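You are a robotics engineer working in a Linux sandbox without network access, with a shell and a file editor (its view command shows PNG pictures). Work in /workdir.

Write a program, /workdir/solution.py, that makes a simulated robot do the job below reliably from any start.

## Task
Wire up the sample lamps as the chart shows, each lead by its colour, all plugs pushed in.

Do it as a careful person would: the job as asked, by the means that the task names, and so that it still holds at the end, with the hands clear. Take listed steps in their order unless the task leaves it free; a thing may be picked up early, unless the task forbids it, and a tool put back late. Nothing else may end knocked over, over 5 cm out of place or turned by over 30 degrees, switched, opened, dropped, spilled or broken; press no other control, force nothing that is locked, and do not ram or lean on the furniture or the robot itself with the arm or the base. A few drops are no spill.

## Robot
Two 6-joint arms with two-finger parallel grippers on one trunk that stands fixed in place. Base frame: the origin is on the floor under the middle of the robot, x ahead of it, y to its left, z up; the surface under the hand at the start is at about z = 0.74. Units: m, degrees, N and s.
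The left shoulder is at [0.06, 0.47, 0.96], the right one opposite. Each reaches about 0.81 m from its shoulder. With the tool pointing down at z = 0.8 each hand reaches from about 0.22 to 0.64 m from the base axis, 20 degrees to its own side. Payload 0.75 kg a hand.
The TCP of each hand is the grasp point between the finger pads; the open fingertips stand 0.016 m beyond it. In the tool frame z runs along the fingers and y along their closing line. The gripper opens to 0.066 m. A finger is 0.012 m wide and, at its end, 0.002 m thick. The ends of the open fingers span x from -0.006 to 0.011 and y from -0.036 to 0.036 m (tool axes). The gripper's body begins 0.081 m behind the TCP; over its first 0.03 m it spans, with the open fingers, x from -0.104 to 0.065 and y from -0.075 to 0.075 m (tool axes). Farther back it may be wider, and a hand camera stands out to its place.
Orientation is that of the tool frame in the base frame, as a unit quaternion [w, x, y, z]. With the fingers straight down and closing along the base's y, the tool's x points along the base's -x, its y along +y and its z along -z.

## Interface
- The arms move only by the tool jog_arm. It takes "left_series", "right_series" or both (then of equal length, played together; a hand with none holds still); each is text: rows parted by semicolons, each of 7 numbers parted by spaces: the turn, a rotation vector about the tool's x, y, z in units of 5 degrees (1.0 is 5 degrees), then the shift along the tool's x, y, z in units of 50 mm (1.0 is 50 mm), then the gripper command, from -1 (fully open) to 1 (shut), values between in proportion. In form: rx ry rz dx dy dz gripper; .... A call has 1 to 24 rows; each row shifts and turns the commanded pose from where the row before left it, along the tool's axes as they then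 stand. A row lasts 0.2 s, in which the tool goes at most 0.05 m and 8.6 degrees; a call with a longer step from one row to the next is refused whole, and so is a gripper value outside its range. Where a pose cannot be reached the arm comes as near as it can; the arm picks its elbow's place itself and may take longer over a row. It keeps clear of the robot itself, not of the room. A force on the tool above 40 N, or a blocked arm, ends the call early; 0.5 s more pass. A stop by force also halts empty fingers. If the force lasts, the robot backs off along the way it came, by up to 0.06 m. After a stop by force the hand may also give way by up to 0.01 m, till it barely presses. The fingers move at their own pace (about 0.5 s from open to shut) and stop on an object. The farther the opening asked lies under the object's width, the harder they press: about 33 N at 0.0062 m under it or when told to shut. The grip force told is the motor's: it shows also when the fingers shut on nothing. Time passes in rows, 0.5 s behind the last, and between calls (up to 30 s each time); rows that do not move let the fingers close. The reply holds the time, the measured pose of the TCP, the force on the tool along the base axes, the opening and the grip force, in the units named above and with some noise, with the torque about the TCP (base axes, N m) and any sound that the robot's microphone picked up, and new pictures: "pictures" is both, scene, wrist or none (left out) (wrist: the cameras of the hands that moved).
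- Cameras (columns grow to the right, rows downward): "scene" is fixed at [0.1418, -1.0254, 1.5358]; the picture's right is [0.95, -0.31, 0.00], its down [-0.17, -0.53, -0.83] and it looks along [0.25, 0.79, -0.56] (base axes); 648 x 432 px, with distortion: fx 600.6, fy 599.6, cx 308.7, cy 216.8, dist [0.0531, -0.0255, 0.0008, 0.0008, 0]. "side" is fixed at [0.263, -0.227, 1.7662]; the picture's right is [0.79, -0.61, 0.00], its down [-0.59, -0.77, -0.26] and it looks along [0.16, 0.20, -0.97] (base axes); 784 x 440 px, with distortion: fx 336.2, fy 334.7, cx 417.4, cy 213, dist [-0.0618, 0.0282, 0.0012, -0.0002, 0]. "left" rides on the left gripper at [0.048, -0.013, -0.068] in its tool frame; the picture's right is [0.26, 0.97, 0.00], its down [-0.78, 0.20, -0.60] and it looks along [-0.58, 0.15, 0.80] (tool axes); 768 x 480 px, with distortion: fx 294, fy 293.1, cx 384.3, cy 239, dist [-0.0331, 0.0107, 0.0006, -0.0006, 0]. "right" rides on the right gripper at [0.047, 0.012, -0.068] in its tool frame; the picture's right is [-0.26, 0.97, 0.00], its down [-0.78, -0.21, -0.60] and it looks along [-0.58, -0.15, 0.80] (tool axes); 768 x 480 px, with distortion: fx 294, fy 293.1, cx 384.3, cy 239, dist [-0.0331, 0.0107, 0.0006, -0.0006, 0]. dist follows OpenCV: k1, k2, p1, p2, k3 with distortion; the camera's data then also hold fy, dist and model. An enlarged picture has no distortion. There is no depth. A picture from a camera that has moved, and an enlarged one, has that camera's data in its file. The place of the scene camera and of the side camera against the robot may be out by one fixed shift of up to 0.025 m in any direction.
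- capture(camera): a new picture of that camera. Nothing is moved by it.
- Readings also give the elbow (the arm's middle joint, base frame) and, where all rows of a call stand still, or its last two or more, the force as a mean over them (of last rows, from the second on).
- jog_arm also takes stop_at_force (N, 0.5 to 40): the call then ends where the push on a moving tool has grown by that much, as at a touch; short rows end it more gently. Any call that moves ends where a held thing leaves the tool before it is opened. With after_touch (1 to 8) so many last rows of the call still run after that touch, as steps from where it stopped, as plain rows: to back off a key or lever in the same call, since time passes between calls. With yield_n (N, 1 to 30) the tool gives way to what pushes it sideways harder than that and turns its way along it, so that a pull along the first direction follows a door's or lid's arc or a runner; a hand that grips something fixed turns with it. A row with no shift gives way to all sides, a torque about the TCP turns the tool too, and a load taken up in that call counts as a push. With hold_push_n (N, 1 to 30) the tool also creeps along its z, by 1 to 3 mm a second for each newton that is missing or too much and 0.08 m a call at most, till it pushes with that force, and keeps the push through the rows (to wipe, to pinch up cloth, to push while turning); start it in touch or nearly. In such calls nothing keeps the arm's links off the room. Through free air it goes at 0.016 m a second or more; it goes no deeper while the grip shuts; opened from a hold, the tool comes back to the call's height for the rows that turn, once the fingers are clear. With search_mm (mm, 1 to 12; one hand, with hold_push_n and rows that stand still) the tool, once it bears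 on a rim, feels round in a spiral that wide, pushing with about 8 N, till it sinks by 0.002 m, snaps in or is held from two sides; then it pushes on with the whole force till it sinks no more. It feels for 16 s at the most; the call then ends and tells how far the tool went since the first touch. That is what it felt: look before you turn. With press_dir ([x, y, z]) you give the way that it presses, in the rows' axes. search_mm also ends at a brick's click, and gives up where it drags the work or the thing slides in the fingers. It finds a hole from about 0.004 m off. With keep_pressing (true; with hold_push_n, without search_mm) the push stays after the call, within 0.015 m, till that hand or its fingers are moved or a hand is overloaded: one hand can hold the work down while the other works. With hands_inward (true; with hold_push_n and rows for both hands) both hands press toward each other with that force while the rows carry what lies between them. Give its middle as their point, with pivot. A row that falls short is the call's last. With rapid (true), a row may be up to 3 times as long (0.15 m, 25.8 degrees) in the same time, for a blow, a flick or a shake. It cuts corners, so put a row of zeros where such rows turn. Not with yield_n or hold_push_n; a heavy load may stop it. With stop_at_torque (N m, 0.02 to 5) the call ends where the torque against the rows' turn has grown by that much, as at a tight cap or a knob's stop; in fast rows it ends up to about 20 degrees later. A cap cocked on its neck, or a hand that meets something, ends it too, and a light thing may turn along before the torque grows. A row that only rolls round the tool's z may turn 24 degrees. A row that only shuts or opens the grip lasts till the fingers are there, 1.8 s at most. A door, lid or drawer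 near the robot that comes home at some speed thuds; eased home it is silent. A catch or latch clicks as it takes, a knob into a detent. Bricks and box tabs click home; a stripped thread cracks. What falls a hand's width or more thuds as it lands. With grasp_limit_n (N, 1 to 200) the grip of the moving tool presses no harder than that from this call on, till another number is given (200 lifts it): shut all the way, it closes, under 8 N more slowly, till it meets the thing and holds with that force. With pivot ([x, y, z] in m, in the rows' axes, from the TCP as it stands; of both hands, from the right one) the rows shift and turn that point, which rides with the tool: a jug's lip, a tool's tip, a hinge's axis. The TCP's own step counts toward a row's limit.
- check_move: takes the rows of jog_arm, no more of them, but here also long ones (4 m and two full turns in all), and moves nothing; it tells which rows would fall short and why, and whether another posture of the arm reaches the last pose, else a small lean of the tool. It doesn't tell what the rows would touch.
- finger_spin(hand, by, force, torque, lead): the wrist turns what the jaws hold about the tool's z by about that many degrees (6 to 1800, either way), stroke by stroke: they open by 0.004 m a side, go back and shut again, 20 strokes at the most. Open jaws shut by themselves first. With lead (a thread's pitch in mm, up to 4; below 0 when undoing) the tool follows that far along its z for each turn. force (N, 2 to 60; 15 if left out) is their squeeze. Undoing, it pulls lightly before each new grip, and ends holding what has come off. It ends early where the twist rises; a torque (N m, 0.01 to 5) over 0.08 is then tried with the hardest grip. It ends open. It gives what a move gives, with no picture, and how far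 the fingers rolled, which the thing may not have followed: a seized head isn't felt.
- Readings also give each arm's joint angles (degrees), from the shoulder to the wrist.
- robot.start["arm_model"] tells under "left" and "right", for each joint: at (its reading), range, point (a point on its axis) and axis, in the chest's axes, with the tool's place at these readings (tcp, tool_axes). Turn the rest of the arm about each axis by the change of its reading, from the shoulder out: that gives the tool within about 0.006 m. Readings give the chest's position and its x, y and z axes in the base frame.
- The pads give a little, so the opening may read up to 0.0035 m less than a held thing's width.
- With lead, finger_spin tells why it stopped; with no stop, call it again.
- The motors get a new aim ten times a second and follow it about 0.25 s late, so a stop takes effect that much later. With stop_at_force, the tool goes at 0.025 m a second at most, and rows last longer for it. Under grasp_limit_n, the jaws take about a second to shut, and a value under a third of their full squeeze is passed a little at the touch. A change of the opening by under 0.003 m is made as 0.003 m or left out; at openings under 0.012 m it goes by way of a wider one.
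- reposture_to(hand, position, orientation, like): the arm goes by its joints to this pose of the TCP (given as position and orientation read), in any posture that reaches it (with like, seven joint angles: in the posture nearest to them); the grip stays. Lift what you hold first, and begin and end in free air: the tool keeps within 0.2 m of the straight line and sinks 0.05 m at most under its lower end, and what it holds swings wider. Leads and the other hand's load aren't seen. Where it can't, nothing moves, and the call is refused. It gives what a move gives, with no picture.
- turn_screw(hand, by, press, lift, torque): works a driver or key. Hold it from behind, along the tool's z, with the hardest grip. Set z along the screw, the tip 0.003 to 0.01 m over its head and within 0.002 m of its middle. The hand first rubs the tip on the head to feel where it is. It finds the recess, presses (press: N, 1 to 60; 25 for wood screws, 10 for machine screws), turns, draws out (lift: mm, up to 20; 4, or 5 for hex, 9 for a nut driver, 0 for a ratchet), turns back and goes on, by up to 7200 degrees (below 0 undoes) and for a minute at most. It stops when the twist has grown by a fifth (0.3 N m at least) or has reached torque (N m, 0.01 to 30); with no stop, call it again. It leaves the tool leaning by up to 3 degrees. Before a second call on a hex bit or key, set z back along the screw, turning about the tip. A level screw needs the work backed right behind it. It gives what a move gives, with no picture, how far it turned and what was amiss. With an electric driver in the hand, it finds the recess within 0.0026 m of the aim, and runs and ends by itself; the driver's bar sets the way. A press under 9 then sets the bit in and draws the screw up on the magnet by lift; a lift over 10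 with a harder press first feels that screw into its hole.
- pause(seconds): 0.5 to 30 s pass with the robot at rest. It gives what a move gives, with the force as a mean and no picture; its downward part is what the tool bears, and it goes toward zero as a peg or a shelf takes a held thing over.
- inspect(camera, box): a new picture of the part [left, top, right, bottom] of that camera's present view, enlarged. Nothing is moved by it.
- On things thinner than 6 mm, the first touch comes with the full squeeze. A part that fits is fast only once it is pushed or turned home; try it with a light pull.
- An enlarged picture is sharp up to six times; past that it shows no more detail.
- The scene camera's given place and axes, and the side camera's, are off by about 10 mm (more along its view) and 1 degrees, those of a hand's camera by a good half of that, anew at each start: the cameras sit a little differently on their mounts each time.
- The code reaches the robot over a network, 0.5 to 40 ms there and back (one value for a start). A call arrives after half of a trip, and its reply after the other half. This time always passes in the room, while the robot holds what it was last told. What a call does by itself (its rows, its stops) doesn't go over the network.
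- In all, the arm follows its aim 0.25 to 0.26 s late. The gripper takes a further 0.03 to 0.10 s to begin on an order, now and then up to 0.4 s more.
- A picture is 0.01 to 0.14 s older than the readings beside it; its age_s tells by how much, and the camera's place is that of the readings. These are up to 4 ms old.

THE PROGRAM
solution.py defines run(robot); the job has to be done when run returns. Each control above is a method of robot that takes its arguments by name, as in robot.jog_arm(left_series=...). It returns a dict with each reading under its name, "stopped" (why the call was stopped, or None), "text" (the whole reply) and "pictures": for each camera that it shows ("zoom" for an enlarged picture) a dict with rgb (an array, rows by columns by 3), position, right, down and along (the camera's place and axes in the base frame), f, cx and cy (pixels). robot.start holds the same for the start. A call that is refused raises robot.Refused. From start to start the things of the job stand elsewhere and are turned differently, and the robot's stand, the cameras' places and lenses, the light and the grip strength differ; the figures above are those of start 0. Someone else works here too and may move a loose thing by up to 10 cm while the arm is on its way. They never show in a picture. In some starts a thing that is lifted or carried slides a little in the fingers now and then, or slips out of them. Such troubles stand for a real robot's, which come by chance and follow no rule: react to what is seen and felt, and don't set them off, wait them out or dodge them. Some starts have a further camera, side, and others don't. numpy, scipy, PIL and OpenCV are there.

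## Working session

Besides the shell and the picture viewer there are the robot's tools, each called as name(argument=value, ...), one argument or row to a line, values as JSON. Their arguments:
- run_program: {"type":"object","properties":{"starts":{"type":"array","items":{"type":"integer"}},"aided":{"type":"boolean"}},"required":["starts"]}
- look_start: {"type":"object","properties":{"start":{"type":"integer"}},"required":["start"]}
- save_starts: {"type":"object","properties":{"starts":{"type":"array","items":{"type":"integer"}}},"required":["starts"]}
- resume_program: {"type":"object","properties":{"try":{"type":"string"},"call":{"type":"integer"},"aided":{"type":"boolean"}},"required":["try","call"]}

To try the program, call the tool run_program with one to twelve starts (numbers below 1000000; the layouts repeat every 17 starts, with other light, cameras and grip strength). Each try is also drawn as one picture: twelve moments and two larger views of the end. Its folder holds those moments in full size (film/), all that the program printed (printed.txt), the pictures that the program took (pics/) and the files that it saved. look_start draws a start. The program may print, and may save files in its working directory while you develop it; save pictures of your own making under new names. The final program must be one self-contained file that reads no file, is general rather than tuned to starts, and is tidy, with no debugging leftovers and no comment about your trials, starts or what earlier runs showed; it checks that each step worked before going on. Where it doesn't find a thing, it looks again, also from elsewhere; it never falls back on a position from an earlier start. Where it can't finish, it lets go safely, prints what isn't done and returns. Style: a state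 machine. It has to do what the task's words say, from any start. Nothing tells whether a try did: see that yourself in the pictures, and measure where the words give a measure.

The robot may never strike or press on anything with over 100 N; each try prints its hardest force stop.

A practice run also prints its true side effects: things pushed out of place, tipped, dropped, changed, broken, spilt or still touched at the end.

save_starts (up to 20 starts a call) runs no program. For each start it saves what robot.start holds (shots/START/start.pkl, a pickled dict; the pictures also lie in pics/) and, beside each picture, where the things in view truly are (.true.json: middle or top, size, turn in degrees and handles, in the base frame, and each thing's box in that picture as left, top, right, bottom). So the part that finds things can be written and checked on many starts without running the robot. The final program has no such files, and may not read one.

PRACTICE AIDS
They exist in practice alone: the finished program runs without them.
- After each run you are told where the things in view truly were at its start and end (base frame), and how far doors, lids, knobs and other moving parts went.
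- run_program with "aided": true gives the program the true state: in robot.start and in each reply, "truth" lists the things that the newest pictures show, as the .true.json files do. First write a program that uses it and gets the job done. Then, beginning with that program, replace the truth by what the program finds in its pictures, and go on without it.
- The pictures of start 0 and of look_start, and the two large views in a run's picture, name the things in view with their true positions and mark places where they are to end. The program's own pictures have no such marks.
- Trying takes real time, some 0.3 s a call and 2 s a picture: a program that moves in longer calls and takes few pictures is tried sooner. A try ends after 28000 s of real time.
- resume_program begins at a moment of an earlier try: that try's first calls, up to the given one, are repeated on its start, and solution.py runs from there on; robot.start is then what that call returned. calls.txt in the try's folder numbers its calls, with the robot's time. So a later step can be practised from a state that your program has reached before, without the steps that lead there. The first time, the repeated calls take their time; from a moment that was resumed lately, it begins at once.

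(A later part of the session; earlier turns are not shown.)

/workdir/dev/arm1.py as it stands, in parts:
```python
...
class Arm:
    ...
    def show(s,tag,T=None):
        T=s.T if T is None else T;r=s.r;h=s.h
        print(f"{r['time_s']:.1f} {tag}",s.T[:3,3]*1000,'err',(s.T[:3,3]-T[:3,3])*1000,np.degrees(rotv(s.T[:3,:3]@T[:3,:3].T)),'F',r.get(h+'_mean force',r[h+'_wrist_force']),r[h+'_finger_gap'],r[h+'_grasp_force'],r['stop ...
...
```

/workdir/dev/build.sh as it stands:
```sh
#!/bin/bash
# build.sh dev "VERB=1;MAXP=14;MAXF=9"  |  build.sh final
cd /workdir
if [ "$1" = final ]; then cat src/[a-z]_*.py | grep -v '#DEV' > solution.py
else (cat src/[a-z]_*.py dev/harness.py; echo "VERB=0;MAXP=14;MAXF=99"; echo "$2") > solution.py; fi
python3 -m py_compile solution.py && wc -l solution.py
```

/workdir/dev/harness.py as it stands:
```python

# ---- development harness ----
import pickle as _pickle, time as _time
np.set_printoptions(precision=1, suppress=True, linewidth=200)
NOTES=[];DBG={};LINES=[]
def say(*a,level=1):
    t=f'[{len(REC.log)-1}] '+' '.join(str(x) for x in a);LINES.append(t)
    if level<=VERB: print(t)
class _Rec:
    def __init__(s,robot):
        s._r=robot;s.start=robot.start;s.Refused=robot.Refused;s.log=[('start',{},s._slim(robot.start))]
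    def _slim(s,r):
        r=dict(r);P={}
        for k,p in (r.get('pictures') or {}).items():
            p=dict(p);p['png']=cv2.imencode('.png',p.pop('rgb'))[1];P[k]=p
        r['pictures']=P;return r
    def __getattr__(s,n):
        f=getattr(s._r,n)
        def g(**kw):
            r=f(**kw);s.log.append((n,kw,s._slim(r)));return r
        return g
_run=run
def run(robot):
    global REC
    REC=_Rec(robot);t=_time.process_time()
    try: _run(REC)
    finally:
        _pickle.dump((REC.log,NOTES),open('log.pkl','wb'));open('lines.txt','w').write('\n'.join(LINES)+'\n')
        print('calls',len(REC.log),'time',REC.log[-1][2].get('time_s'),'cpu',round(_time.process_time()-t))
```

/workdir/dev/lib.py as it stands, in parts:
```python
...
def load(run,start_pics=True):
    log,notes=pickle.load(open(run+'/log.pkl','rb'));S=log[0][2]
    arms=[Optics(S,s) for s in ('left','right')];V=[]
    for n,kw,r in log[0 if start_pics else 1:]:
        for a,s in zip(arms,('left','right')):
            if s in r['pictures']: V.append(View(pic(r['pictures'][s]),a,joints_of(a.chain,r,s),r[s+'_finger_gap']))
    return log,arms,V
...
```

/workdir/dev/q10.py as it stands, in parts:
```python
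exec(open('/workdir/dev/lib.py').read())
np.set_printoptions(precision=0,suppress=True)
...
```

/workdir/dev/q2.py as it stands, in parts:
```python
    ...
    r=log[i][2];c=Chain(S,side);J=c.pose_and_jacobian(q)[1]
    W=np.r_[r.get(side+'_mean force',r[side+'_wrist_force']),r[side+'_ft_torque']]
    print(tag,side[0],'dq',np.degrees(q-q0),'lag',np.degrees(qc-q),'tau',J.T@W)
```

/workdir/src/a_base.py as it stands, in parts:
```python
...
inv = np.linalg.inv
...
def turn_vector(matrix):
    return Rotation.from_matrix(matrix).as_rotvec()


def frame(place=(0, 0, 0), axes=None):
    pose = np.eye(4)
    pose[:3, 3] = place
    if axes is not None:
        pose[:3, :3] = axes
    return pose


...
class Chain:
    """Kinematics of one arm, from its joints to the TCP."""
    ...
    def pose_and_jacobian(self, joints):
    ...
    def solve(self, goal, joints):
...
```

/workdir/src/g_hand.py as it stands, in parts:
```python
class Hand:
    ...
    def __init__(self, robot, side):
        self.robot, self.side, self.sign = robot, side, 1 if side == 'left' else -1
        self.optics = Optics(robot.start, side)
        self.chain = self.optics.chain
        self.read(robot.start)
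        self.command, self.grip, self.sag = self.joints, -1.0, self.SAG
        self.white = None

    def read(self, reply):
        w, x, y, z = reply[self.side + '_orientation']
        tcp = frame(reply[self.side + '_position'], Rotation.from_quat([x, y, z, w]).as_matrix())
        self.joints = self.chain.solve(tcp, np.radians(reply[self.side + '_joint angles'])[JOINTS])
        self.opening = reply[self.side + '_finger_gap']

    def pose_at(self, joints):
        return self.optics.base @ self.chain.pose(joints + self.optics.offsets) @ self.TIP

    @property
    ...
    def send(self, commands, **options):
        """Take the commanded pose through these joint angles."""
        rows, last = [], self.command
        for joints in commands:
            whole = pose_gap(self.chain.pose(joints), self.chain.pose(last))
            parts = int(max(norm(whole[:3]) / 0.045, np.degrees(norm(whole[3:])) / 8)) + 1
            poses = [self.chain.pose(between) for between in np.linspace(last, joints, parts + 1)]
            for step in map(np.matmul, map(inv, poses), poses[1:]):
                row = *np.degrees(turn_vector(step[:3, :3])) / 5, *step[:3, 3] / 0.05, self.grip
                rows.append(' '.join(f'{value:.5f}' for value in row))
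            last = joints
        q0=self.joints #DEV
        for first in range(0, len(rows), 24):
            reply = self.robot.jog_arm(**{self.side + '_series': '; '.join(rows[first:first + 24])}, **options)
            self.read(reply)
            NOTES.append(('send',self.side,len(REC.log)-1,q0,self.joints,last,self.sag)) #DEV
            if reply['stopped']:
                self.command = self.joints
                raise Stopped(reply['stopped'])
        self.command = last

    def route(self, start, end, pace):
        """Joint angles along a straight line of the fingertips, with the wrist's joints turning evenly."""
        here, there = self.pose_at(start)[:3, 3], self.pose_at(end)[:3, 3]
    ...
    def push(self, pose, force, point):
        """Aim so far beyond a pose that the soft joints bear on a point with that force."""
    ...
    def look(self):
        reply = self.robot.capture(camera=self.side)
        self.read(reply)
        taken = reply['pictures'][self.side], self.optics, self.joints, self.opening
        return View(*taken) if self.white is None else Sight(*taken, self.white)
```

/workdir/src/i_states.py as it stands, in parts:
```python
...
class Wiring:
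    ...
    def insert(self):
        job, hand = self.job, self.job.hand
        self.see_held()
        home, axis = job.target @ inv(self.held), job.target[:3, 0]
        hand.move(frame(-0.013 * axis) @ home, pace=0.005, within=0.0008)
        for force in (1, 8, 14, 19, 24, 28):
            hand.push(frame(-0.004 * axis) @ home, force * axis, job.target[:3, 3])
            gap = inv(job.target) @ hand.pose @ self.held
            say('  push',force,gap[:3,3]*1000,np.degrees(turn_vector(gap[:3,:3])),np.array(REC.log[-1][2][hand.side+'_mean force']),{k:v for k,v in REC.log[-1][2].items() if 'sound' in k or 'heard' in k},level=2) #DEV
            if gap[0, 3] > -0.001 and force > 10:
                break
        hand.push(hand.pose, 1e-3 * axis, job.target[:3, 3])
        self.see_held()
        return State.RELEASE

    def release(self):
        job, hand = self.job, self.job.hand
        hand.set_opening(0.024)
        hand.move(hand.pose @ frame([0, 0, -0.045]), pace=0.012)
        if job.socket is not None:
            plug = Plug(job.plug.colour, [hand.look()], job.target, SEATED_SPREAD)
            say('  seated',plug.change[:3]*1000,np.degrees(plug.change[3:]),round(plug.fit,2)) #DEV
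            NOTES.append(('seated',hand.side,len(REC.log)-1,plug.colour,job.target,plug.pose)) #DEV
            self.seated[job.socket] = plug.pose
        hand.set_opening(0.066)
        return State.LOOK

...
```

run_program(
  starts=[0],
)

```text
start 0: the program crashed; ended at 5 s after 4 calls; force stops 0; side effects: none; picture: runs/013_start0/film.png
truly, at the start (base frame, m): red lead middle [0.329, 0.059, 0.742]; red plug middle [0.402, 0.14, 0.747], turned -56.0 degrees; red plug middle [0.432, 0.098, 0.747], turned -55.0 degrees; orange lead middle [0.326, 0.353, 0.742]; orange plug middle [0.429, 0.391, 0.747], turned -83.0 degrees; orange plug middle [0.435, 0.34, 0.747], turned -83.0 degrees; blue lead middle [0.294, -0.078, 0.742]; blue plug middle [0.403, -0.062, 0.747], turned -96.0 degrees; blue plug middle [0.397, -0.114, 0.747], turned -96.0 degrees; green lead middle [0.319, -0.197, 0.742]; green plug middle [0.422, -0.158, 0.747], turned -83.0 degrees; green plug middle [0.428, -0.21, 0.747], turned -83.0 degrees; yellow lead middle [0.355, -0.379, 0.742]; yellow plug middle [0.45, -0.323, 0.747], turned -73.0 degrees; yellow plug middle [0.465, -0.373, 0.747], turned -73.0 degrees; purple lead middle [0.31, 0.011, 0.744]
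truly, at the end (base frame, m): red lead middle [0.329, 0.059, 0.742]; red plug middle [0.402, 0.14, 0.747], turned -56.0 degrees; red plug middle [0.432, 0.098, 0.747], turned -55.0 degrees; orange lead middle [0.326, 0.353, 0.742]; orange plug middle [0.429, 0.391, 0.747], turned -83.0 degrees; orange plug middle [0.435, 0.34, 0.747], turned -83.0 degrees; blue lead middle [0.294, -0.078, 0.742]; blue plug middle [0.403, -0.062, 0.747], turned -96.0 degrees; blue plug middle [0.397, -0.114, 0.747], turned -96.0 degrees; green lead middle [0.319, -0.197, 0.742]; green plug middle [0.422, -0.158, 0.747], turned -83.0 degrees; green plug middle [0.428, -0.21, 0.747], turned -83.0 degrees; yellow lead middle [0.355, -0.379, 0.742]; yellow plug middle [0.45, -0.323, 0.747], turned -73.0 degrees; yellow plug middle [0.465, -0.373, 0.747], turned -73.0 degrees; purple lead middle [0.31, 0.011, 0.744]
calls 5 time None cpu 0
Traceback (most recent call last):
  File "solution.py", line 1106, in run
    try: _run(REC)
         ~~~~^^^^^
  File "solution.py", line 1080, in run
    Wiring(robot).run()
    ~~~~~~~~~~~~~~~~~^^
  File "solution.py", line 948, in run
    state = getattr(self, state.name.lower())()
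  File "solution.py", line 961, in survey
    views.append(hand.look())
                 ~~~~~~~~~^^
  File "solution.py", line 810, in look
    self.read(reply)
    ~~~~~~~~~^^^^^^^
  File "solution.py", line 709, in read
    w, x, y, z = reply[self.side + '_orientation']
                 ~~~~~^^^^^^^^^^^^^^^^^^^^^^^^^^^^
KeyError: 'left_orientation'
```

```bash
cd /workdir; python3 - <<'E'
p='/workdir/src/g_hand.py';s=open(p).read()
s=s.replace('''        reply = self.robot.capture(camera=self.side)
        self.read(reply)
''','''        reply = self.send([self.command], pictures='wrist')
''')
s=s.replace('''        self.command = last

''','''        self.command = last
        return reply

''')
open(p,'w').write(s)
E
dev/build.sh dev "VERB=2;MAXP=3;MAXF=1"
```

```text
1111 solution.py
```

run_program(
  starts=[0],
)

```text
start 0: the program ran to its end; ended at 216 s after 131 calls; force stops 0; side effects: none; picture: runs/014_start0/film.png
truly, at the start (base frame, m): red lead middle [0.329, 0.059, 0.742]; red plug middle [0.402, 0.14, 0.747], turned -56.0 degrees; red plug middle [0.432, 0.098, 0.747], turned -55.0 degrees; orange lead middle [0.326, 0.353, 0.742]; orange plug middle [0.429, 0.391, 0.747], turned -83.0 degrees; orange plug middle [0.435, 0.34, 0.747], turned -83.0 degrees; blue lead middle [0.294, -0.078, 0.742]; blue plug middle [0.403, -0.062, 0.747], turned -96.0 degrees; blue plug middle [0.397, -0.114, 0.747], turned -96.0 degrees; green lead middle [0.319, -0.197, 0.742]; green plug middle [0.422, -0.158, 0.747], turned -83.0 degrees; green plug middle [0.428, -0.21, 0.747], turned -83.0 degrees; yellow lead middle [0.355, -0.379, 0.742]; yellow plug middle [0.45, -0.323, 0.747], turned -73.0 degrees; yellow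 plug middle [0.465, -0.373, 0.747], turned -73.0 degrees; purple lead middle [0.31, 0.011, 0.744]
truly, at the end (base frame, m): red lead middle [0.329, 0.059, 0.742]; red plug middle [0.402, 0.14, 0.747], turned -56.0 degrees; red plug middle [0.432, 0.098, 0.747], turned -55.0 degrees; orange lead middle [0.366, 0.296, 0.749]; orange plug middle [0.431, 0.39, 0.747], turned -70.0 degrees; orange plug middle [0.496, 0.26, 0.77], turned -90.0 degrees; blue lead middle [0.36, -0.049, 0.75]; blue plug middle [0.494, -0.072, 0.77], turned -90.0 degrees; blue plug middle [0.398, -0.114, 0.747], turned -98.0 degrees; green lead middle [0.361, -0.237, 0.75]; green plug middle [0.422, -0.158, 0.747], turned -78.0 degrees; green plug middle [0.495, -0.254, 0.771], turned -89.0 degrees; yellow lead middle [0.355, -0.379, 0.742]; yellow plug middle [0.45, -0.323, 0.747], turned -73.0 degrees; yellow plug middle [0.465, -0.373, 0.747], turned -73.0 degrees; purple lead middle [0.31, 0.011, 0.744]
   gap [-0.5 -0.2 -0.1] [0.1 0.  0. ]
[63]   push 1 [-6.7 -0.2 -0.9] [-0.  -0.1  0.2] [-10.8  -5.2   2.9] {}
[64]   push 8 [-5.  -0.3 -0.5] [-0.1  0.1  0.4] [-15.8  -4.6   0.8] {}
[65]   push 14 [-3.3 -0.4 -0.9] [-0.3 -0.2  0.5] [-17.9  -2.7  -1.2] {}
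[66]   push 19 [-2.6 -0.5 -0.8] [-0.3 -0.3  0.7] [-23.5  -4.3  -2.3] {}
[67]   push 24 [ 0.6 -0.6 -0.1] [ 0.1 -0.8  0.9] [-24.1  -3.7  -5.3] {'heard': 'snap'}
[69]   held [-0.6 -0.1 -0.1] [-0.1  3.4  0.1] 0.9
[72]   seated [ 0.1 -0.3 -0.6] [0.1 1.8 0.4] 0.99
[76] look 13/13 right blue [406.4 -65.7 746.9] -6 -> 9 22 0.2
[78]    gap [-1.7 -1.4 -6.1] [-0.4  0.2  0.2]
[79]    gap [-1.  -1.3 -1. ] [-0.4  0.3 -0.1]
[80]   hover [ 1.  -0.4 -0.5] [-1.1  1.5 -0.2] 0.99
[81]    gap [-0.2  1.4  1.2] [ 0.1 -0.1  0. ]
[82]    gap [-0.5  0.  -0.4] [ 0.  -0.1  0.1]
[83]    gap [ 1.3 -0.3 -0.8] [0.  0.1 0.1]
[84]    gap [ 1.  -0.7  1.1] [ 0.  -0.   0.1]
[85]    gap [0.1 0.1 1.2] [ 0.2 -0.  -0.5]
[86]    gap [0.7 2.4 2.7] [ 0.1 -0.5  0.3]
[87]   grip 0.0128
[89]    gap [ 0.5  0.6 -0.2] [-0.  -0.3  0.2]
[90]   held [ 0.3  0.  -0.6] [ 0.   0.6 -0.2] 0.78
[91]    gap [-0.8  0.2  0. ] [-0.1  0.3 -0.2]
[92]    gap [ 0.  -0.1  0.1] [ 0.1 -0.2 -0. ]
[93]   push 1 [-5.8  0.1 -0.9] [-0.3  0.1  0.1] [-14.7 -14.1   3.1] {}
[94]   push 8 [-2.9 -0.1 -1.1] [-0.3 -0.1  0.2] [-17.  -10.6   1.1] {}
[95]   push 14 [-0.3 -0.4 -1.1] [-0.2 -0.7  0.5] [-14.6  -2.7  -2.3] {}
[97]   held [-0.3  0.   0.1] [ 0.   0.3 -0.3] 0.8
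[100]   seated [-1.2 -0.1 -0.3] [-0.1  1.3 -0.2] 1.0
[104] look 12/12 left orange [440.9 335.4 747.2] 6 -> 2 22 0.3
[106]    gap [-2.5 -0.2  0.5] [-0.3 -0.2  0. ]
[107]   hover [-0.2 -0.7 -0. ] [ 0.4  0.4 -0.3] 1.0
[108]    gap [ 0.4 -0.4  0.2] [ 0.3  0.1 -0.4]
[109]    gap [-0.4 -0.1 -0.4] [-0.1  0.1  0.2]
[110]   grip 0.0128
[112]    gap [-0.9  1.6 -0.1] [-0.2  0.   0.2]
[113]   held [0.6 0.1 0.3] [-0.1  0.2  0.3] 0.75
[114]    gap [ 1.1 -0.8 -0.2] [ 0.1 -0.1  0. ]
[115]    gap [-0.6 -0.  -0.5] [0.2 0.  0.1]
[116]    gap [ 0.6 -0.9  0.4] [-0.4 -0.  -0. ]
[117]    gap [-0.6  1.  -0.1] [ 0.2  0.1 -0.2]
[118]   push 1 [-5.7 -0.6  1.3] [ 0. -0. -0.] [-14.1   6.2   5.9] {}
[119]   push 8 [-3.6 -0.9  1.2] [ 0.1 -0.  -0.3] [-15.1   3.4   3. ] {}
[120]   push 14 [-2.1 -0.7  1.1] [-0.1 -0.3 -0.4] [-16.4   2.   -0.7] {}
[121]   push 19 [-0.1 -0.9  0.8] [ 0.1 -0.6 -0.7] [-22.3   4.3  -2.2] {'heard': 'snap'}
[123]   held [-0.2  0.1 -0.1] [-0.1  2.2  0.2] 0.8
[126]   seated [-0.4 -0.1  0.2] [-1.2  0.  -0.4] 1.0
calls 132 time 215.8 cpu 17
```

View /workdir/runs/014_start0/film.png

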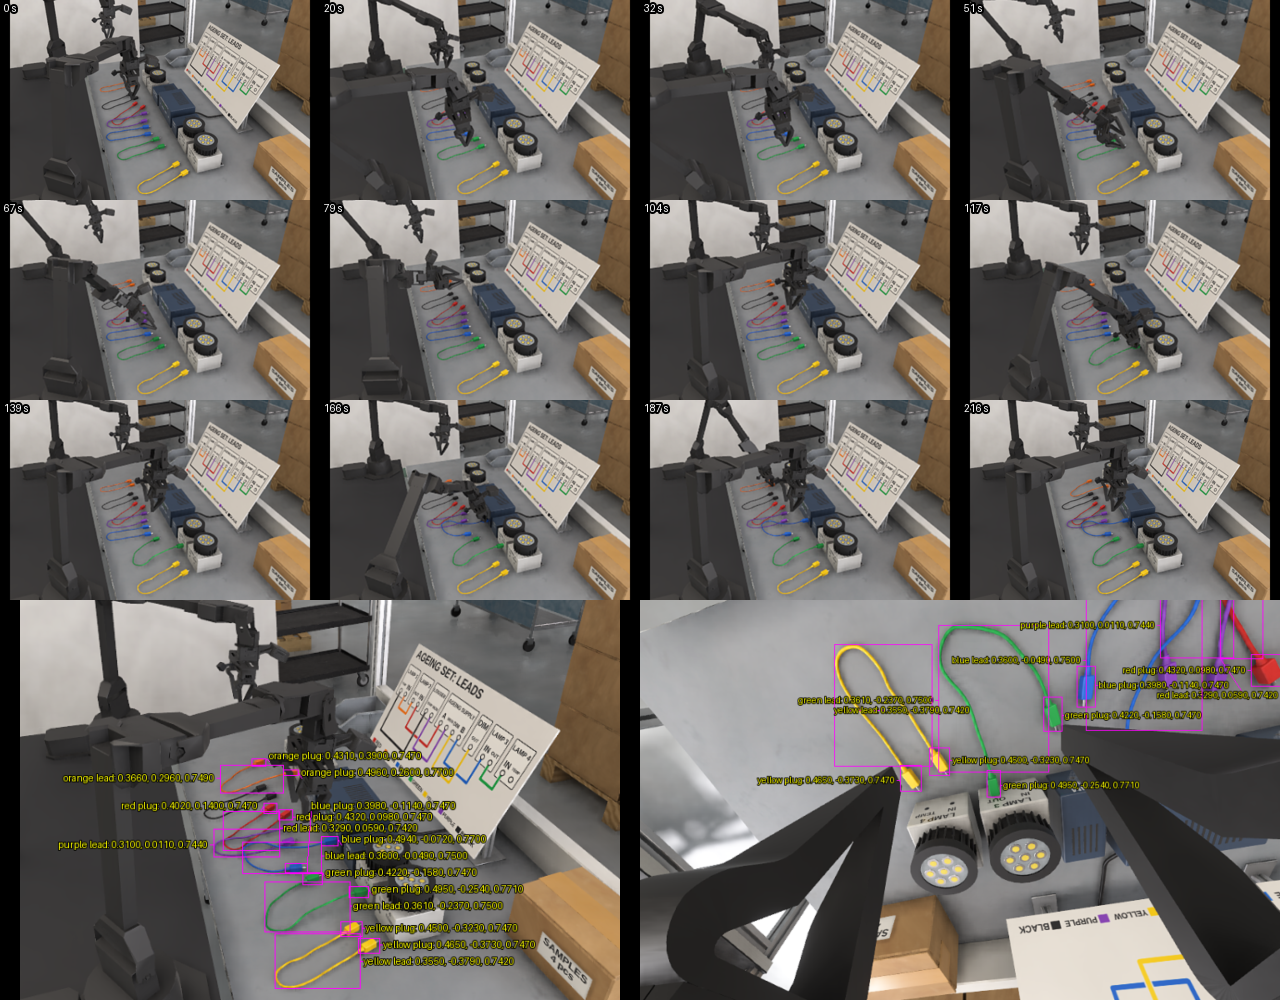

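```bash
cd /workdir; head -22 runs/014_start0/lines.txt; python3 - <<'E'
import pickle
log,notes=pickle.load(open('runs/014_start0/log.pkl','rb'))
for i,(n,kw,r) in enumerate(log):
    if 'heard' in r: print(i,r['heard'],[l for l in r['text'].split('\n') if not l.startswith(('left','right','chest'))])
E
```

```text
[50] look 13/14 right green [ 429.9 -213.6  747. ] 7 -> 12 22 0.2
[52]    gap [-2.6 -1.  -0.4] [-0.2 -0.   0.4]
[53]   hover [ 1.4 -0.4 -0.6] [ 0.   1.7 -0.3] 0.97
[54]    gap [2.  0.9 0.7] [ 0.3  0.  -0.2]
[55]    gap [0.1 0.2 0.5] [-0.2 -0.2  0.3]
[56]    gap [-0.1 -0.8 -0.6] [-0.1  0.1 -0.3]
[57]   grip 0.0128
[59]    gap [-0.3 -0.1 -0.5] [ 0.2  0.1 -0. ]
[60]   held [ 1.8  0.  -0.8] [-0.1  0.9  0.1] 0.92
[61]    gap [-1.4 -0.2 -0.5] [-0.3  0.  -0. ]
[62]    gap [-0.5 -0.2 -0.1] [0.1 0.  0. ]
[63]   push 1 [-6.7 -0.2 -0.9] [-0.  -0.1  0.2] [-10.8  -5.2   2.9] {}
[64]   push 8 [-5.  -0.3 -0.5] [-0.1  0.1  0.4] [-15.8  -4.6   0.8] {}
[65]   push 14 [-3.3 -0.4 -0.9] [-0.3 -0.2  0.5] [-17.9  -2.7  -1.2] {}
[66]   push 19 [-2.6 -0.5 -0.8] [-0.3 -0.3  0.7] [-23.5  -4.3  -2.3] {}
[67]   push 24 [ 0.6 -0.6 -0.1] [ 0.1 -0.8  0.9] [-24.1  -3.7  -5.3] {'heard': 'snap'}
[69]   held [-0.6 -0.1 -0.1] [-0.1  3.4  0.1] 0.9
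[72]   seated [ 0.1 -0.3 -0.6] [0.1 1.8 0.4] 0.99
[76] look 13/13 right blue [406.4 -65.7 746.9] -6 -> 9 22 0.2
[78]    gap [-1.7 -1.4 -6.1] [-0.4  0.2  0.2]
[79]    gap [-1.  -1.3 -1. ] [-0.4  0.3 -0.1]
[80]   hover [ 1.  -0.4 -0.5] [-1.1  1.5 -0.2] 0.99
67 snap ['time_s: 126.8', 'heard: snap']
121 snap ['time_s: 202.7', 'heard: snap']
```

```bash
cd /workdir; cat > dev/r1.py <<'E'
exec(open('/workdir/dev/lib.py').read())
D=[]
for run in sys.argv[1:]:
    log,notes=pickle.load(open(run+'/log.pkl','rb'));C={s:Chain(log[0][2],s) for s in ('left','right')}
    for n in notes:
        if n[0]!='send': continue
        _,s,i,q0,q,qc,sag=n;r=log[i][2]
        if s+'_mean force' not in r or r['stopped'] or i<4: continue
        W=-np.r_[r[s+'_mean force'],r[s+'_ft_torque']];J=C[s].pose_and_jacobian(q)[1]
        if abs(q[4])<0.3: continue
        D.append((J,W,np.degrees(qc-q),q))
print(len(D))
tau=np.array([J.T@W for J,W,e,q in D]);E=np.array([e for J,W,e,q in D])
for j in range(6):
    A=np.c_[E[:,j],np.ones(len(E))];x=np.linalg.lstsq(A,tau[:,j])[0];print(j+1,'k',x[0].round(2),'e0',(-x[1]/x[0]).round(2),'res',np.std(A@x-tau[:,j]).round(2),'sd',np.std(tau[:,j]).round(2),'erange',np.percentile(E[:,j],[2,98]))
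    A=np.c_[E,np.ones(len(E))];x=np.linalg.lstsq(A,tau[:,j])[0];print('    full',x,np.std(A@x-tau[:,j]).round(2))
import matplotlib;matplotlib.use('Agg');import matplotlib.pyplot as P
f,a=P.subplots(2,3,figsize=(12,7))
for j in range(6): a.flat[j].scatter(E[:,j],tau[:,j],s=8,c=[np.degrees(d[3][1]) for d in D])
P.tight_layout();P.savefig('v/m1.png',dpi=80)
E
python3 dev/r1.py runs/014_start0
```

```text
126
1 k 1.93 e0 -0.11 res 0.58 sd 0.9 erange [-1.43  0.21]
    full [ 2.12  0.25 -0.29 -0.26  0.29 -0.51  0.13] 0.5
2 k 0.76 e0 -0.24 res 1.44 sd 1.57 erange [-2.59  0.13]
    full [ 0.26  1.02  2.53  0.08  0.84 -0.4   1.86] 0.57
3 k 5.5 e0 -0.35 res 1.49 sd 3.02 erange [-1.52  0.25]
    full [-0.66 -0.5   5.44  0.61  2.48  0.08  1.38] 0.99
4 k 0.47 e0 0.2 res 0.4 sd 0.46 erange [-1.28  0.98]
    full [0.28 0.02 0.37 0.61 0.05 0.42 0.28] 0.23
5 k 1.59 e0 0.42 res 1.51 sd 1.61 erange [-0.86  0.56]
    full [-0.09 -0.86  1.78  0.9   0.86  0.79 -0.02] 0.87
6 k -0.01 e0 -1.68 res 0.04 sd 0.04 erange [-1.44  0.67]
    full [ 0.02 -0.02 -0.04  0.03  0.01  0.03 -0.03] 0.04Traceback (most recent call last):
  File "/workdir/dev/r1.py", line 17, in <module>
    import matplotlib;matplotlib.use('Agg');import matplotlib.pyplot as P
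    ^^^^^^^^^^^^^^^^^
ModuleNotFoundError: No module named 'matplotlib'
```

```bash
cd /workdir; python3 - <<'E'
s=open('dev/r1.py').read();s=s[:s.index('tau=np')]
s+='''
for lam in (0,0.01,0.03,0.05,0.1):
  for w in (1,0.3,0.1):
    if lam==0 and w<1: continue
    A=[];b=[]
    for J,W,e,q in D:
        S=np.diag([1,1,1,w,w,w]);Js=S@J;M=S@np.linalg.solve(Js@Js.T+lam**2*np.eye(6),Js)
        A.append(np.c_[M*e,M]);b.append(W)
    A=np.array(A);b=np.array(b)
    x=np.linalg.lstsq(A[:,:3].reshape(-1,12),b[:,:3].ravel())[0];r=A@x-b
    print(lam,w,'K',x[:6],'e0',-x[6:]/x[:6],'res',r.std(0))
'''
open('dev/r1.py','w').write(s)
E
python3 dev/r1.py runs/014_start0
```

```text
126
0 1 K [ 2.34  1.66  2.75  0.08 -1.08 -0.25] e0 [ 0.04 -0.64 -0.18 -2.25 -0.35  1.11] res [2.91 2.38 1.63 1.01 1.4  0.55]
0.01 1 K [ 2.35  1.66  2.76  0.07 -1.08 -0.25] e0 [ 0.04 -0.64 -0.18 -2.43 -0.34  1.12] res [2.92 2.38 1.63 1.01 1.4  0.55]
0.01 0.3 K [ 2.36  1.66  2.77  0.07 -1.08 -0.25] e0 [ 0.05 -0.64 -0.18 -2.68 -0.34  1.12] res [2.92 2.38 1.63 1.01 1.39 0.55]
0.01 0.1 K [ 2.41  1.68  2.82  0.01 -1.11 -0.26] e0 [  0.05  -0.63  -0.18 -19.15  -0.34   1.1 ] res [2.93 2.38 1.61 1.   1.36 0.56]
0.03 1 K [ 2.41  1.7   2.86  0.03 -1.1  -0.24] e0 [ 0.05 -0.63 -0.19 -6.41 -0.33  1.23] res [2.92 2.38 1.61 1.   1.37 0.57]
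0.03 0.3 K [ 2.46  1.72  2.92 -0.03 -1.13 -0.26] e0 [ 0.05 -0.63 -0.19  5.86 -0.33  1.18] res [2.94 2.39 1.6  0.99 1.34 0.58]
0.03 0.1 K [ 2.67  1.83  3.28 -0.36 -1.14 -0.46] e0 [-0.04 -0.58 -0.2  -1.17 -0.34  0.31] res [3.06 2.48 1.55 0.95 1.17 0.5 ]
0.05 1 K [ 2.52  1.78  3.06 -0.06 -1.15 -0.23] e0 [ 0.06 -0.63 -0.19  3.36 -0.32  1.46] res [2.94 2.39 1.59 0.99 1.32 0.61]
0.05 0.3 K [ 2.62  1.82  3.19 -0.18 -1.19 -0.29] e0 [ 0.04 -0.61 -0.19  0.42 -0.31  1.07] res [2.98 2.42 1.57 0.96 1.27 0.61]
0.05 0.1 K [ 2.75  1.96  3.94 -0.58 -0.42 -0.88] e0 [-0.3  -0.57 -0.24 -3.71 -0.98 -0.22] res [3.15 2.67 1.63 1.29 0.93 0.59]
0.1 1 K [ 2.99  2.09  3.93 -0.41 -1.28 -0.19] e0 [ 0.09 -0.62 -0.2   0.64 -0.28  2.53] res [3.03 2.5  1.58 0.96 1.18 0.8 ]
0.1 0.3 K [ 3.03  2.16  4.27 -0.68 -1.09 -0.59] e0 [-0.06 -0.59 -0.21 -1.06 -0.37  0.22] res [3.13 2.62 1.57 0.95 1.06 0.55]
0.1 0.1 K [ 2.22  2.05  5.45  1.18  2.4  -0.58] e0 [-0.53 -0.68 -0.33  3.6   0.11  2.7 ] res [2.77 2.75 2.36 1.3  0.58 0.5 ]
```

```bash
cd /workdir; python3 - <<'E'
s=open('dev/r1.py').read();s=s[:s.index('for lam in')]
s+='''
b=np.array([W for J,W,e,q in D])
def tr(name,Mf):
    A=np.array([np.c_[Mf(J)*e,Mf(J)] for J,W,e,q in D])
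    x=np.linalg.lstsq(A[:,:3].reshape(-1,12),b[:,:3].ravel())[0];r=A[:,:3]@x-b[:,:3]
    print(name,'K',x[:6],'e0',-x[6:]/(x[:6]+1e-9),'res',r.std(0))
tr('pos',lambda J:np.linalg.pinv(J[:3].T))
tr('pos3',lambda J:np.c_[inv(J[:3,:3].T),np.zeros((3,3))])
for w in (0.03,0.05,0.1,0.2):
  for lam in (0.02,0.05,0.1,0.2):
    S=np.diag([1,1,1,w,w,w])
    tr((w,lam),lambda J:S@np.linalg.solve(S@J@J.T@S+lam**2*np.eye(6),S@J))
'''
open('dev/r2.py','w').write(s)
E
python3 dev/r2.py runs/014_start0
```

```text
126
pos K [   1.63    1.69    5.23    2.13    2.43 -323.63] e0 [ 0.   -0.64 -0.29  0.27 -0.17 -5.84] res [2.65 2.85 2.94]
pos3 K [1.89 1.48 3.36 0.   0.   0.  ] e0 [-0.05 -0.46 -0.18 -0.   -0.   -0.  ] res [3.31 2.94 3.23]
(0.03, 0.02) K [ 2.52  1.88  4.14 -0.19  0.72 -0.99] e0 [ -0.51  -0.59  -0.29 -18.72   0.51   0.02] res [3.03 2.7  1.94]
(0.03, 0.05) K [1.71 1.8  5.12 2.27 2.56 0.4 ] e0 [-0.1  -0.68 -0.29  0.95 -0.   -9.88] res [2.65 2.76 2.67]
(0.03, 0.1) K [1.68 1.89 5.94 3.16 2.82 0.91] e0 [  0.08  -0.71  -0.26   0.52  -0.07 -13.72] res [2.7  2.9  2.62]
(0.03, 0.2) K [1.95 2.34 8.27 4.68 4.2  1.56] e0 [ -0.08  -0.94  -0.26   0.43  -0.16 -22.02] res [2.8  3.04 2.22]
(0.05, 0.02) K [ 2.7   1.86  3.48 -0.51 -0.91 -0.66] e0 [-0.15 -0.57 -0.21 -2.23 -0.43 -0.06] res [3.13 2.56 1.55]
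(0.05, 0.05) K [ 2.1   1.87  4.8   1.07  2.2  -0.55] e0 [-0.47 -0.66 -0.32  3.44  0.1   2.71] res [2.73 2.69 2.44]
(0.05, 0.1) K [1.71 1.93 5.83 2.83 2.92 0.81] e0 [-0.07 -0.73 -0.28  0.76 -0.04 -6.52] res [2.67 2.83 2.59]
(0.05, 0.2) K [1.94 2.36 8.24 4.56 4.27 2.01] e0 [-0.11 -0.94 -0.27  0.48 -0.14 -6.95] res [2.79 3.02 2.23]
(0.1, 0.02) K [ 2.54  1.75  3.02 -0.16 -1.17 -0.33] e0 [ 0.03 -0.6  -0.19  0.02 -0.32  0.81] res [2.99 2.41 1.57]
(0.1, 0.05) K [ 2.75  1.96  3.94 -0.58 -0.42 -0.88] e0 [-0.3  -0.57 -0.24 -3.71 -0.98 -0.22] res [3.15 2.67 1.63]
(0.1, 0.1) K [ 2.22  2.05  5.45  1.18  2.4  -0.58] e0 [-0.53 -0.68 -0.33  3.6   0.11  2.7 ] res [2.77 2.75 2.36]
(0.1, 0.2) K [1.97 2.45 8.15 4.01 4.43 1.4 ] e0 [-0.26 -0.93 -0.3   0.75 -0.09 -3.39] res [2.76 2.96 2.27]
(0.2, 0.02) K [ 2.42  1.7   2.86 -0.01 -1.11 -0.26] e0 [ 0.05 -0.63 -0.19 31.2  -0.33  1.13] res [2.94 2.39 1.61]
(0.2, 0.05) K [ 2.7   1.87  3.34 -0.32 -1.19 -0.39] e0 [ 0.   -0.59 -0.19 -0.58 -0.32  0.59] res [3.04 2.46 1.55]
(0.2, 0.1) K [ 2.96  2.18  4.64 -0.72 -0.42 -0.97] e0 [-0.3  -0.58 -0.24 -3.29 -1.06 -0.21] res [3.17 2.74 1.65]
(0.2, 0.2) K [ 2.67  2.7   7.95  1.54  3.08 -0.76] e0 [-0.69 -0.76 -0.34  4.05  0.11  2.39] res [2.93 2.97 2.14]
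```

```bash
cd /workdir; python3 - <<'E'
p='/workdir/src/g_hand.py';s=open(p).read()
s=s.replace("""        self.opening = reply[self.side + '_finger_gap']
""","""        self.opening = reply[self.side + '_finger_gap']
        self.force = np.array(reply[self.side + '_wrist_force'])
        self.snapped |= 'snap' in str(reply.get('heard'))
        if reply.get('heard') and reply['heard']!='snap': say('HEARD',reply['heard']) #DEV
""")
s=s.replace("""        self.chain = self.optics.chain
        self.read(robot.start)
        self.command, self.grip, self.sag = self.joints, -1.0, self.SAG
        self.white = None
""","""        self.chain, self.white, self.snapped = self.optics.chain, None, False
        self.read(robot.start)
        self.command, self.grip, self.sag = self.joints, -1.0, self.SAG
""")
open(p,'w').write(s)
p='/workdir/src/i_states.py';s=open(p).read()
a=s.index("        for force in (1, 8");b=s.index("        hand.push(hand.pose, 1e-3")
s=s[:a]+'''        hand.snapped = False
        for out, force in ((0.005, 1), (0.003, 9), (0.002, 15), (0.002, 20), (0.002, 25), (0.002, 29), (0.002, 33)):
            hand.push(frame(-out * axis) @ home, force * axis, job.target[:3, 3])
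            gap = inv(job.target) @ hand.pose @ self.held #DEV
            say('  push',force,gap[:3,3]*1000,np.degrees(turn_vector(gap[:3,:3])),np.array(REC.log[-1][2][hand.side+'_mean force']),hand.snapped,level=2) #DEV
            if hand.snapped or hand.force @ axis < -35:
                break
        self.last=force,hand.snapped,round(hand.force@axis) #DEV
'''+s[b:]
s=s.replace("say('  seated',","say('  seated',*self.last,")
open(p,'w').write(s)
E
dev/build.sh dev "VERB=1;MAXP=14;MAXF=4"
```

```text
1115 solution.py
```

run_program(
  starts=[0],
)

```text
start 0: the program ran to its end; ended at 751 s after 521 calls; force stops 2, the hardest at 40 N; side effects: none; picture: runs/015_start0/film.png
truly, at the start (base frame, m): red lead middle [0.329, 0.059, 0.742]; red plug middle [0.402, 0.14, 0.747], turned -56.0 degrees; red plug middle [0.432, 0.098, 0.747], turned -55.0 degrees; orange lead middle [0.326, 0.353, 0.742]; orange plug middle [0.429, 0.391, 0.747], turned -83.0 degrees; orange plug middle [0.435, 0.34, 0.747], turned -83.0 degrees; blue lead middle [0.294, -0.078, 0.742]; blue plug middle [0.403, -0.062, 0.747], turned -96.0 degrees; blue plug middle [0.397, -0.114, 0.747], turned -96.0 degrees; green lead middle [0.319, -0.197, 0.742]; green plug middle [0.422, -0.158, 0.747], turned -83.0 degrees; green plug middle [0.428, -0.21, 0.747], turned -83.0 degrees; yellow lead middle [0.355, -0.379, 0.742]; yellow plug middle [0.45, -0.323, 0.747], turned -73.0 degrees; yellow plug middle [0.465, -0.373, 0.747], turned -73.0 degrees; purple lead middle [0.31, 0.011, 0.744]
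truly, at the end (base frame, m): red lead middle [0.397, 0.134, 0.755]; red plug middle [0.495, 0.22, 0.77], turned -89.0 degrees; red plug middle [0.496, 0.048, 0.77], turned -91.0 degrees; orange lead middle [0.39, 0.29, 0.754]; orange plug middle [0.496, 0.325, 0.77], turned -90.0 degrees; orange plug middle [0.496, 0.26, 0.77], turned -90.0 degrees; blue lead middle [0.397, -0.162, 0.757]; blue plug middle [0.496, -0.072, 0.77], turned -89.0 degrees; blue plug middle [0.495, -0.214, 0.77], turned -89.0 degrees; green lead middle [0.402, -0.26, 0.758]; green plug middle [0.495, -0.319, 0.771], turned -90.0 degrees; green plug middle [0.495, -0.254, 0.77], turned -90.0 degrees; yellow lead middle [0.404, -0.078, 0.762]; yellow plug middle [0.495, -0.032, 0.769], turned -166.0 degrees; yellow plug middle [0.495, -0.144, 0.769], turned -90.0 degrees; purple lead middle [0.391, 0.062, 0.756]
[50] look 13/14 right green [ 430.8 -214.3  750.3] 7 -> 12 22 0.2
[71]   seated 20 True -24 [ 0.7  0.5 -0.5] [ 0.7  1.2 -0.2] 1.0
[75] look 12/13 right blue [407.  -67.8 750.2] -6 -> 9 22 0.2
[97]   seated 15 True -19 [ 0.   0.3 -0.1] [-1.5  1.6  0.3] 1.0
[101] look 11/12 right blue [ 400.8 -119.1  750.2] -6 -> 11 22 0.3
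[127]   seated 25 True -25 [ 0.5 -0.1 -0.4] [-0.8  2.5  0.5] 1.0
[131] look 11/11 left orange [442.8 333.9 750.5] 6 -> 2 22 0.3
[154]   seated 15 True -25 [-0.4  0.3 -0.1] [-0.7  0.6 -0.2] 1.0
[158] look 10/10 left orange [437.8 385.2 750.5] 19 -> 1 22 0.2
[177]   seated 15 True -26 [-1.1 -0.2 -0.1] [-1.  -0.3  0.4] 1.0
[181] look 9/9 left black [409.2 241.  750.3] 18 -> 0 22 0.3
[206]   seated 25 True -30 [ 0.7  0.7 -0.4] [6.7 0.2 0.8] 0.71
[211] look 7/8 left red [407.6 135.7 750.3] 33 -> 3 22 0.3
[234]   seated 20 True -27 [-1.   0.6 -0.2] [-1.2  0.8 -0.7] 1.0
[238] look 5/7 right purple [411.3 -22.4 750.1] 11 -> 7 25 0.4
[265]   seated 15 True -23 [-0.6 -0.6  0.2] [-1.2  1.5  2.7] 1.0
[269] look 4/6 right yellow [ 465.8 -378.6  750.5] 16 -> 10 16 0.5
[291]   seated 15 True -27 [-0.9  0.3  0.2] [-1.1  0.4 -0. ] 1.0
[295] look 3/5 right yellow [ 455.8 -312.2  750.4] -29 -> 8 22 0.6
[315]   seated 15 True -21 [-1.2  0.4  0.5] [-0.  -0.2  0.3] 1.0
[319] look 2/4 left red [441.5  95.3 750.3] -15 -> 6 22 0.8
[339] TROUBLE INSERT Stopped('stopped in row 3 (left hand): the force on the tool passed its limit at 40 N (the readings are from after the stop); the commanded pose is now the measured one')
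[345] look 1/4 left purple [429.3  38.9 750.1] -2 -> 5 22 0.2
[378]   seated 20 True -25 [ 0.3  0.4 -0.3] [-1.5  1.2 -0.8] 1.0
[382] look 0/3
[386] look 1/3 right green [ 427.  -162.4  750.3] 8 -> 13 22 0.4
[416]   seated 25 True -35 [ 0.5  0.6 -0.6] [-0.4  1.6 -0.4] 0.99
[421] look 0/2
[425] look 0/2
[429] look 1/2 left red [494.2  39.7 750.4] -34 -> 6 30 1.3
[457] TROUBLE INSERT Stopped('stopped in row 4 (left hand): the force on the tool passed its limit at 40 N (the readings are from after the stop); the commanded pose is now the measured one')
[464] look 0/2
[468] look 0/2
[472] look 1/2 left red [493.8  39.  750.5] -31 -> 6 30 2.3
[504]   seated 25 True -26 [-0.5  0.6  0.2] [-1.   0.5 -1.2] 1.0
[509] look 0/1
[513] look 0/1
[517] look 0/1
calls 522 time 751.0 cpu 35
```

View /workdir/runs/015_start0/film.png

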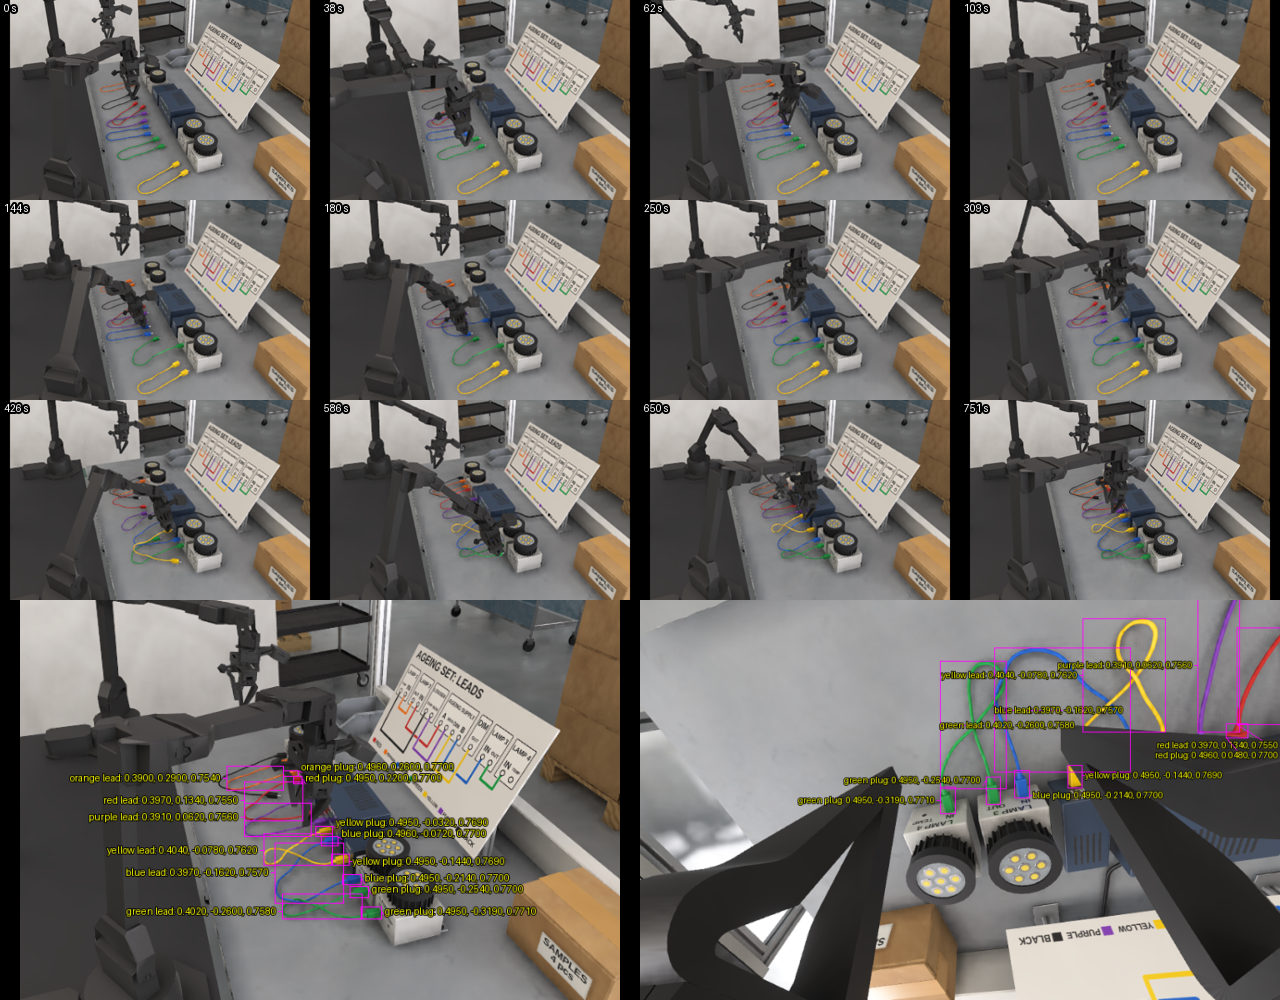

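```bash
cd /workdir; cat > dev/show.py <<'E'
# show.py RUN call[:side] ...  -> v/m1.png (pictures turned upright)
import sys,pickle,cv2,numpy as np,glob
run=glob.glob('/workdir/runs/'+sys.argv[1]+'*')[0];log,notes=pickle.load(open(run+'/log.pkl','rb'));ims=[]
for a in sys.argv[2:]:
    i=int(a)
    while not log[i][2]['pictures']: i-=1
    for s,p in log[i][2]['pictures'].items():
        im=cv2.imdecode(p['png'],1)[::-1,::-1,::-1].copy();cv2.putText(im,f'{i} {s}',(5,20),0,0.6,(0,255,255),2);ims.append(im)
cols=2 if len(ims)>1 else 1;H,W=ims[0].shape[:2];M=np.zeros((H*((len(ims)+cols-1)//cols),W*cols,3),np.uint8)
for k,i in enumerate(ims): M[k//cols*H:k//cols*H+H,k%cols*W:k%cols*W+W]=i
if len(ims)>2: M=cv2.resize(M,None,fx=0.8,fy=0.8,interpolation=cv2.INTER_AREA)
cv2.imwrite('/workdir/v/m1.png',M)
E
python3 dev/show.py 015_start0 49 50 337 381 456 516; awk -F'[][]' '($2>=319 && $2<=340)||($2>=429&&$2<=458)' runs/015_start0/lines.txt | cut -c1-130
```

```text
[319] look 2/4 left red [441.5  95.3 750.3] -15 -> 6 22 0.8
[321]    gap [-1.7 -0.2 -2.6] [ 0.2 -0.1 -0.3]
[322]    gap [-0.2  1.2 -0.1] [ 0.3  0.2 -0.1]
[323]   hover [-0.4  0.6 -0.4] [0.5 1.  1.1] 1.0
[324]    gap [ 0.5 -0.6  0.3] [-0.3  0.   0.1]
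[325]    gap [-1.7  2.4 -1.2] [ 0.3  0.2 -0.1]
[326]    gap [ 1.5 -1.3  2.3] [ 0.  -0.5 -0.2]
[327]    gap [ 0.2 -1.9  1.6] [-0.5 -0.   0.2]
[328]    gap [ 0.2 -0.3  1. ] [ 0.1 -0.1 -0.4]
[329]   grip 0.0128
[331]    gap [-0.8 -0.8  0.4] [-0.2  0.1  0.2]
[332]   held [ 0.5  0.  -0.1] [ 0.1  0.3 -0.1] 0.72
[333]    gap [0.3 1.4 0.1] [ 0.3 -0.1 -0.1]
[334]    gap [-0.5 -1.1  0.1] [-0.3  0.1  0.1]
[335]    gap [0.4 0.2 0.8] [ 0.2 -0.2 -0.5]
[336]    gap [ 0.4 -1.1  0.8] [-0.5 -0.1  0.2]
[337]   push 1 [-9.3 -3.3  1.1] [-0.2  0.  -0.3] [-16.4  14.3   3.7] False
[338]   push 9 [-9.2 -4.1  1. ] [-0.1  0.1 -0.5] [-28.7  16.9   4.2] False
[339] TROUBLE INSERT Stopped('stopped in row 3 (left hand): the force on the tool passed its limit at 40 N (the readings are from 
[429] look 1/2 left red [494.2  39.7 750.4] -34 -> 6 30 1.3
[431]    gap [ 0.8  1.5 -5.1] [0.1 0.5 0.2]
[432]    gap [ 0.1  2.  -5.9] [ 0.7 -0.  -0.1]
[433]    gap [-1.9  0.6 -6. ] [ 0.5  0.5 -0.1]
[434]    gap [-1.5  1.1 -5.4] [0.1 0.4 0.1]
[435]   hover [-0.9  0.4 -0.1] [-0.   0.5  0.7] 1.0
[436]    gap [-0.7  1.1 -5.2] [0.5 0.6 0.3]
[437]    gap [-1.6  2.  -7. ] [ 0.6  0.2 -0.2]
[438]    gap [-1.7  1.2 -5.8] [ 0.3  0.6 -0. ]
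[439]    gap [-0.9  2.1 -5.7] [0.3 0.3 0.1]
[440]    gap [-1.1  0.7 -4.6] [0.5 0.4 0.2]
[441]    gap [-2.3  1.5 -5.9] [ 0.5  0.4 -0.4]
[442]    gap [-1.   1.6 -5.1] [ 0.5  0.2 -0. ]
[443]    gap [-1.5  0.8 -5.1] [-0.   0.4 -0.1]
[444]   grip 0.0128
[446]    gap [ -1.9   1.4 -10.1] [0.5 0.8 0.5]
[447]    gap [-2.3  1.2 -5.6] [ 0.5  0.4 -0.4]
[448]    gap [-0.6  1.7 -4.7] [ 0.7  0.3 -0.1]
[449]    gap [-0.6  1.1 -4.4] [ 0.1  0.1 -0.1]
[450]   held [ 0.1 -0.1 -0.1] [-0.3  0.5  0. ] 1.0
[451]    gap [-0.6  0.9 -4.7] [0.1 0.7 0.2]
[452]    gap [-1.1  0.7 -4.7] [0.1 0.7 0.2]
[453]    gap [-2.3 -0.9 -4.1] [ 0.2  0.4 -0. ]
[454]    gap [-1.1  1.8 -5.1] [ 0.4  0.3 -0. ]
[455]   push 1 [-9.5 -6.6  1.8] [-0.5  0.1 -0.8] [-14.6  10.9   5.2] False
[456]   push 9 [-9.4 -7.4  1.3] [-0.1  0.2 -0.6] [-26.8  14.6   8. ] False
[457] TROUBLE INSERT Stopped('stopped in row 4 (left hand): the force on the tool passed its limit at 40 N (the readings are from 
```

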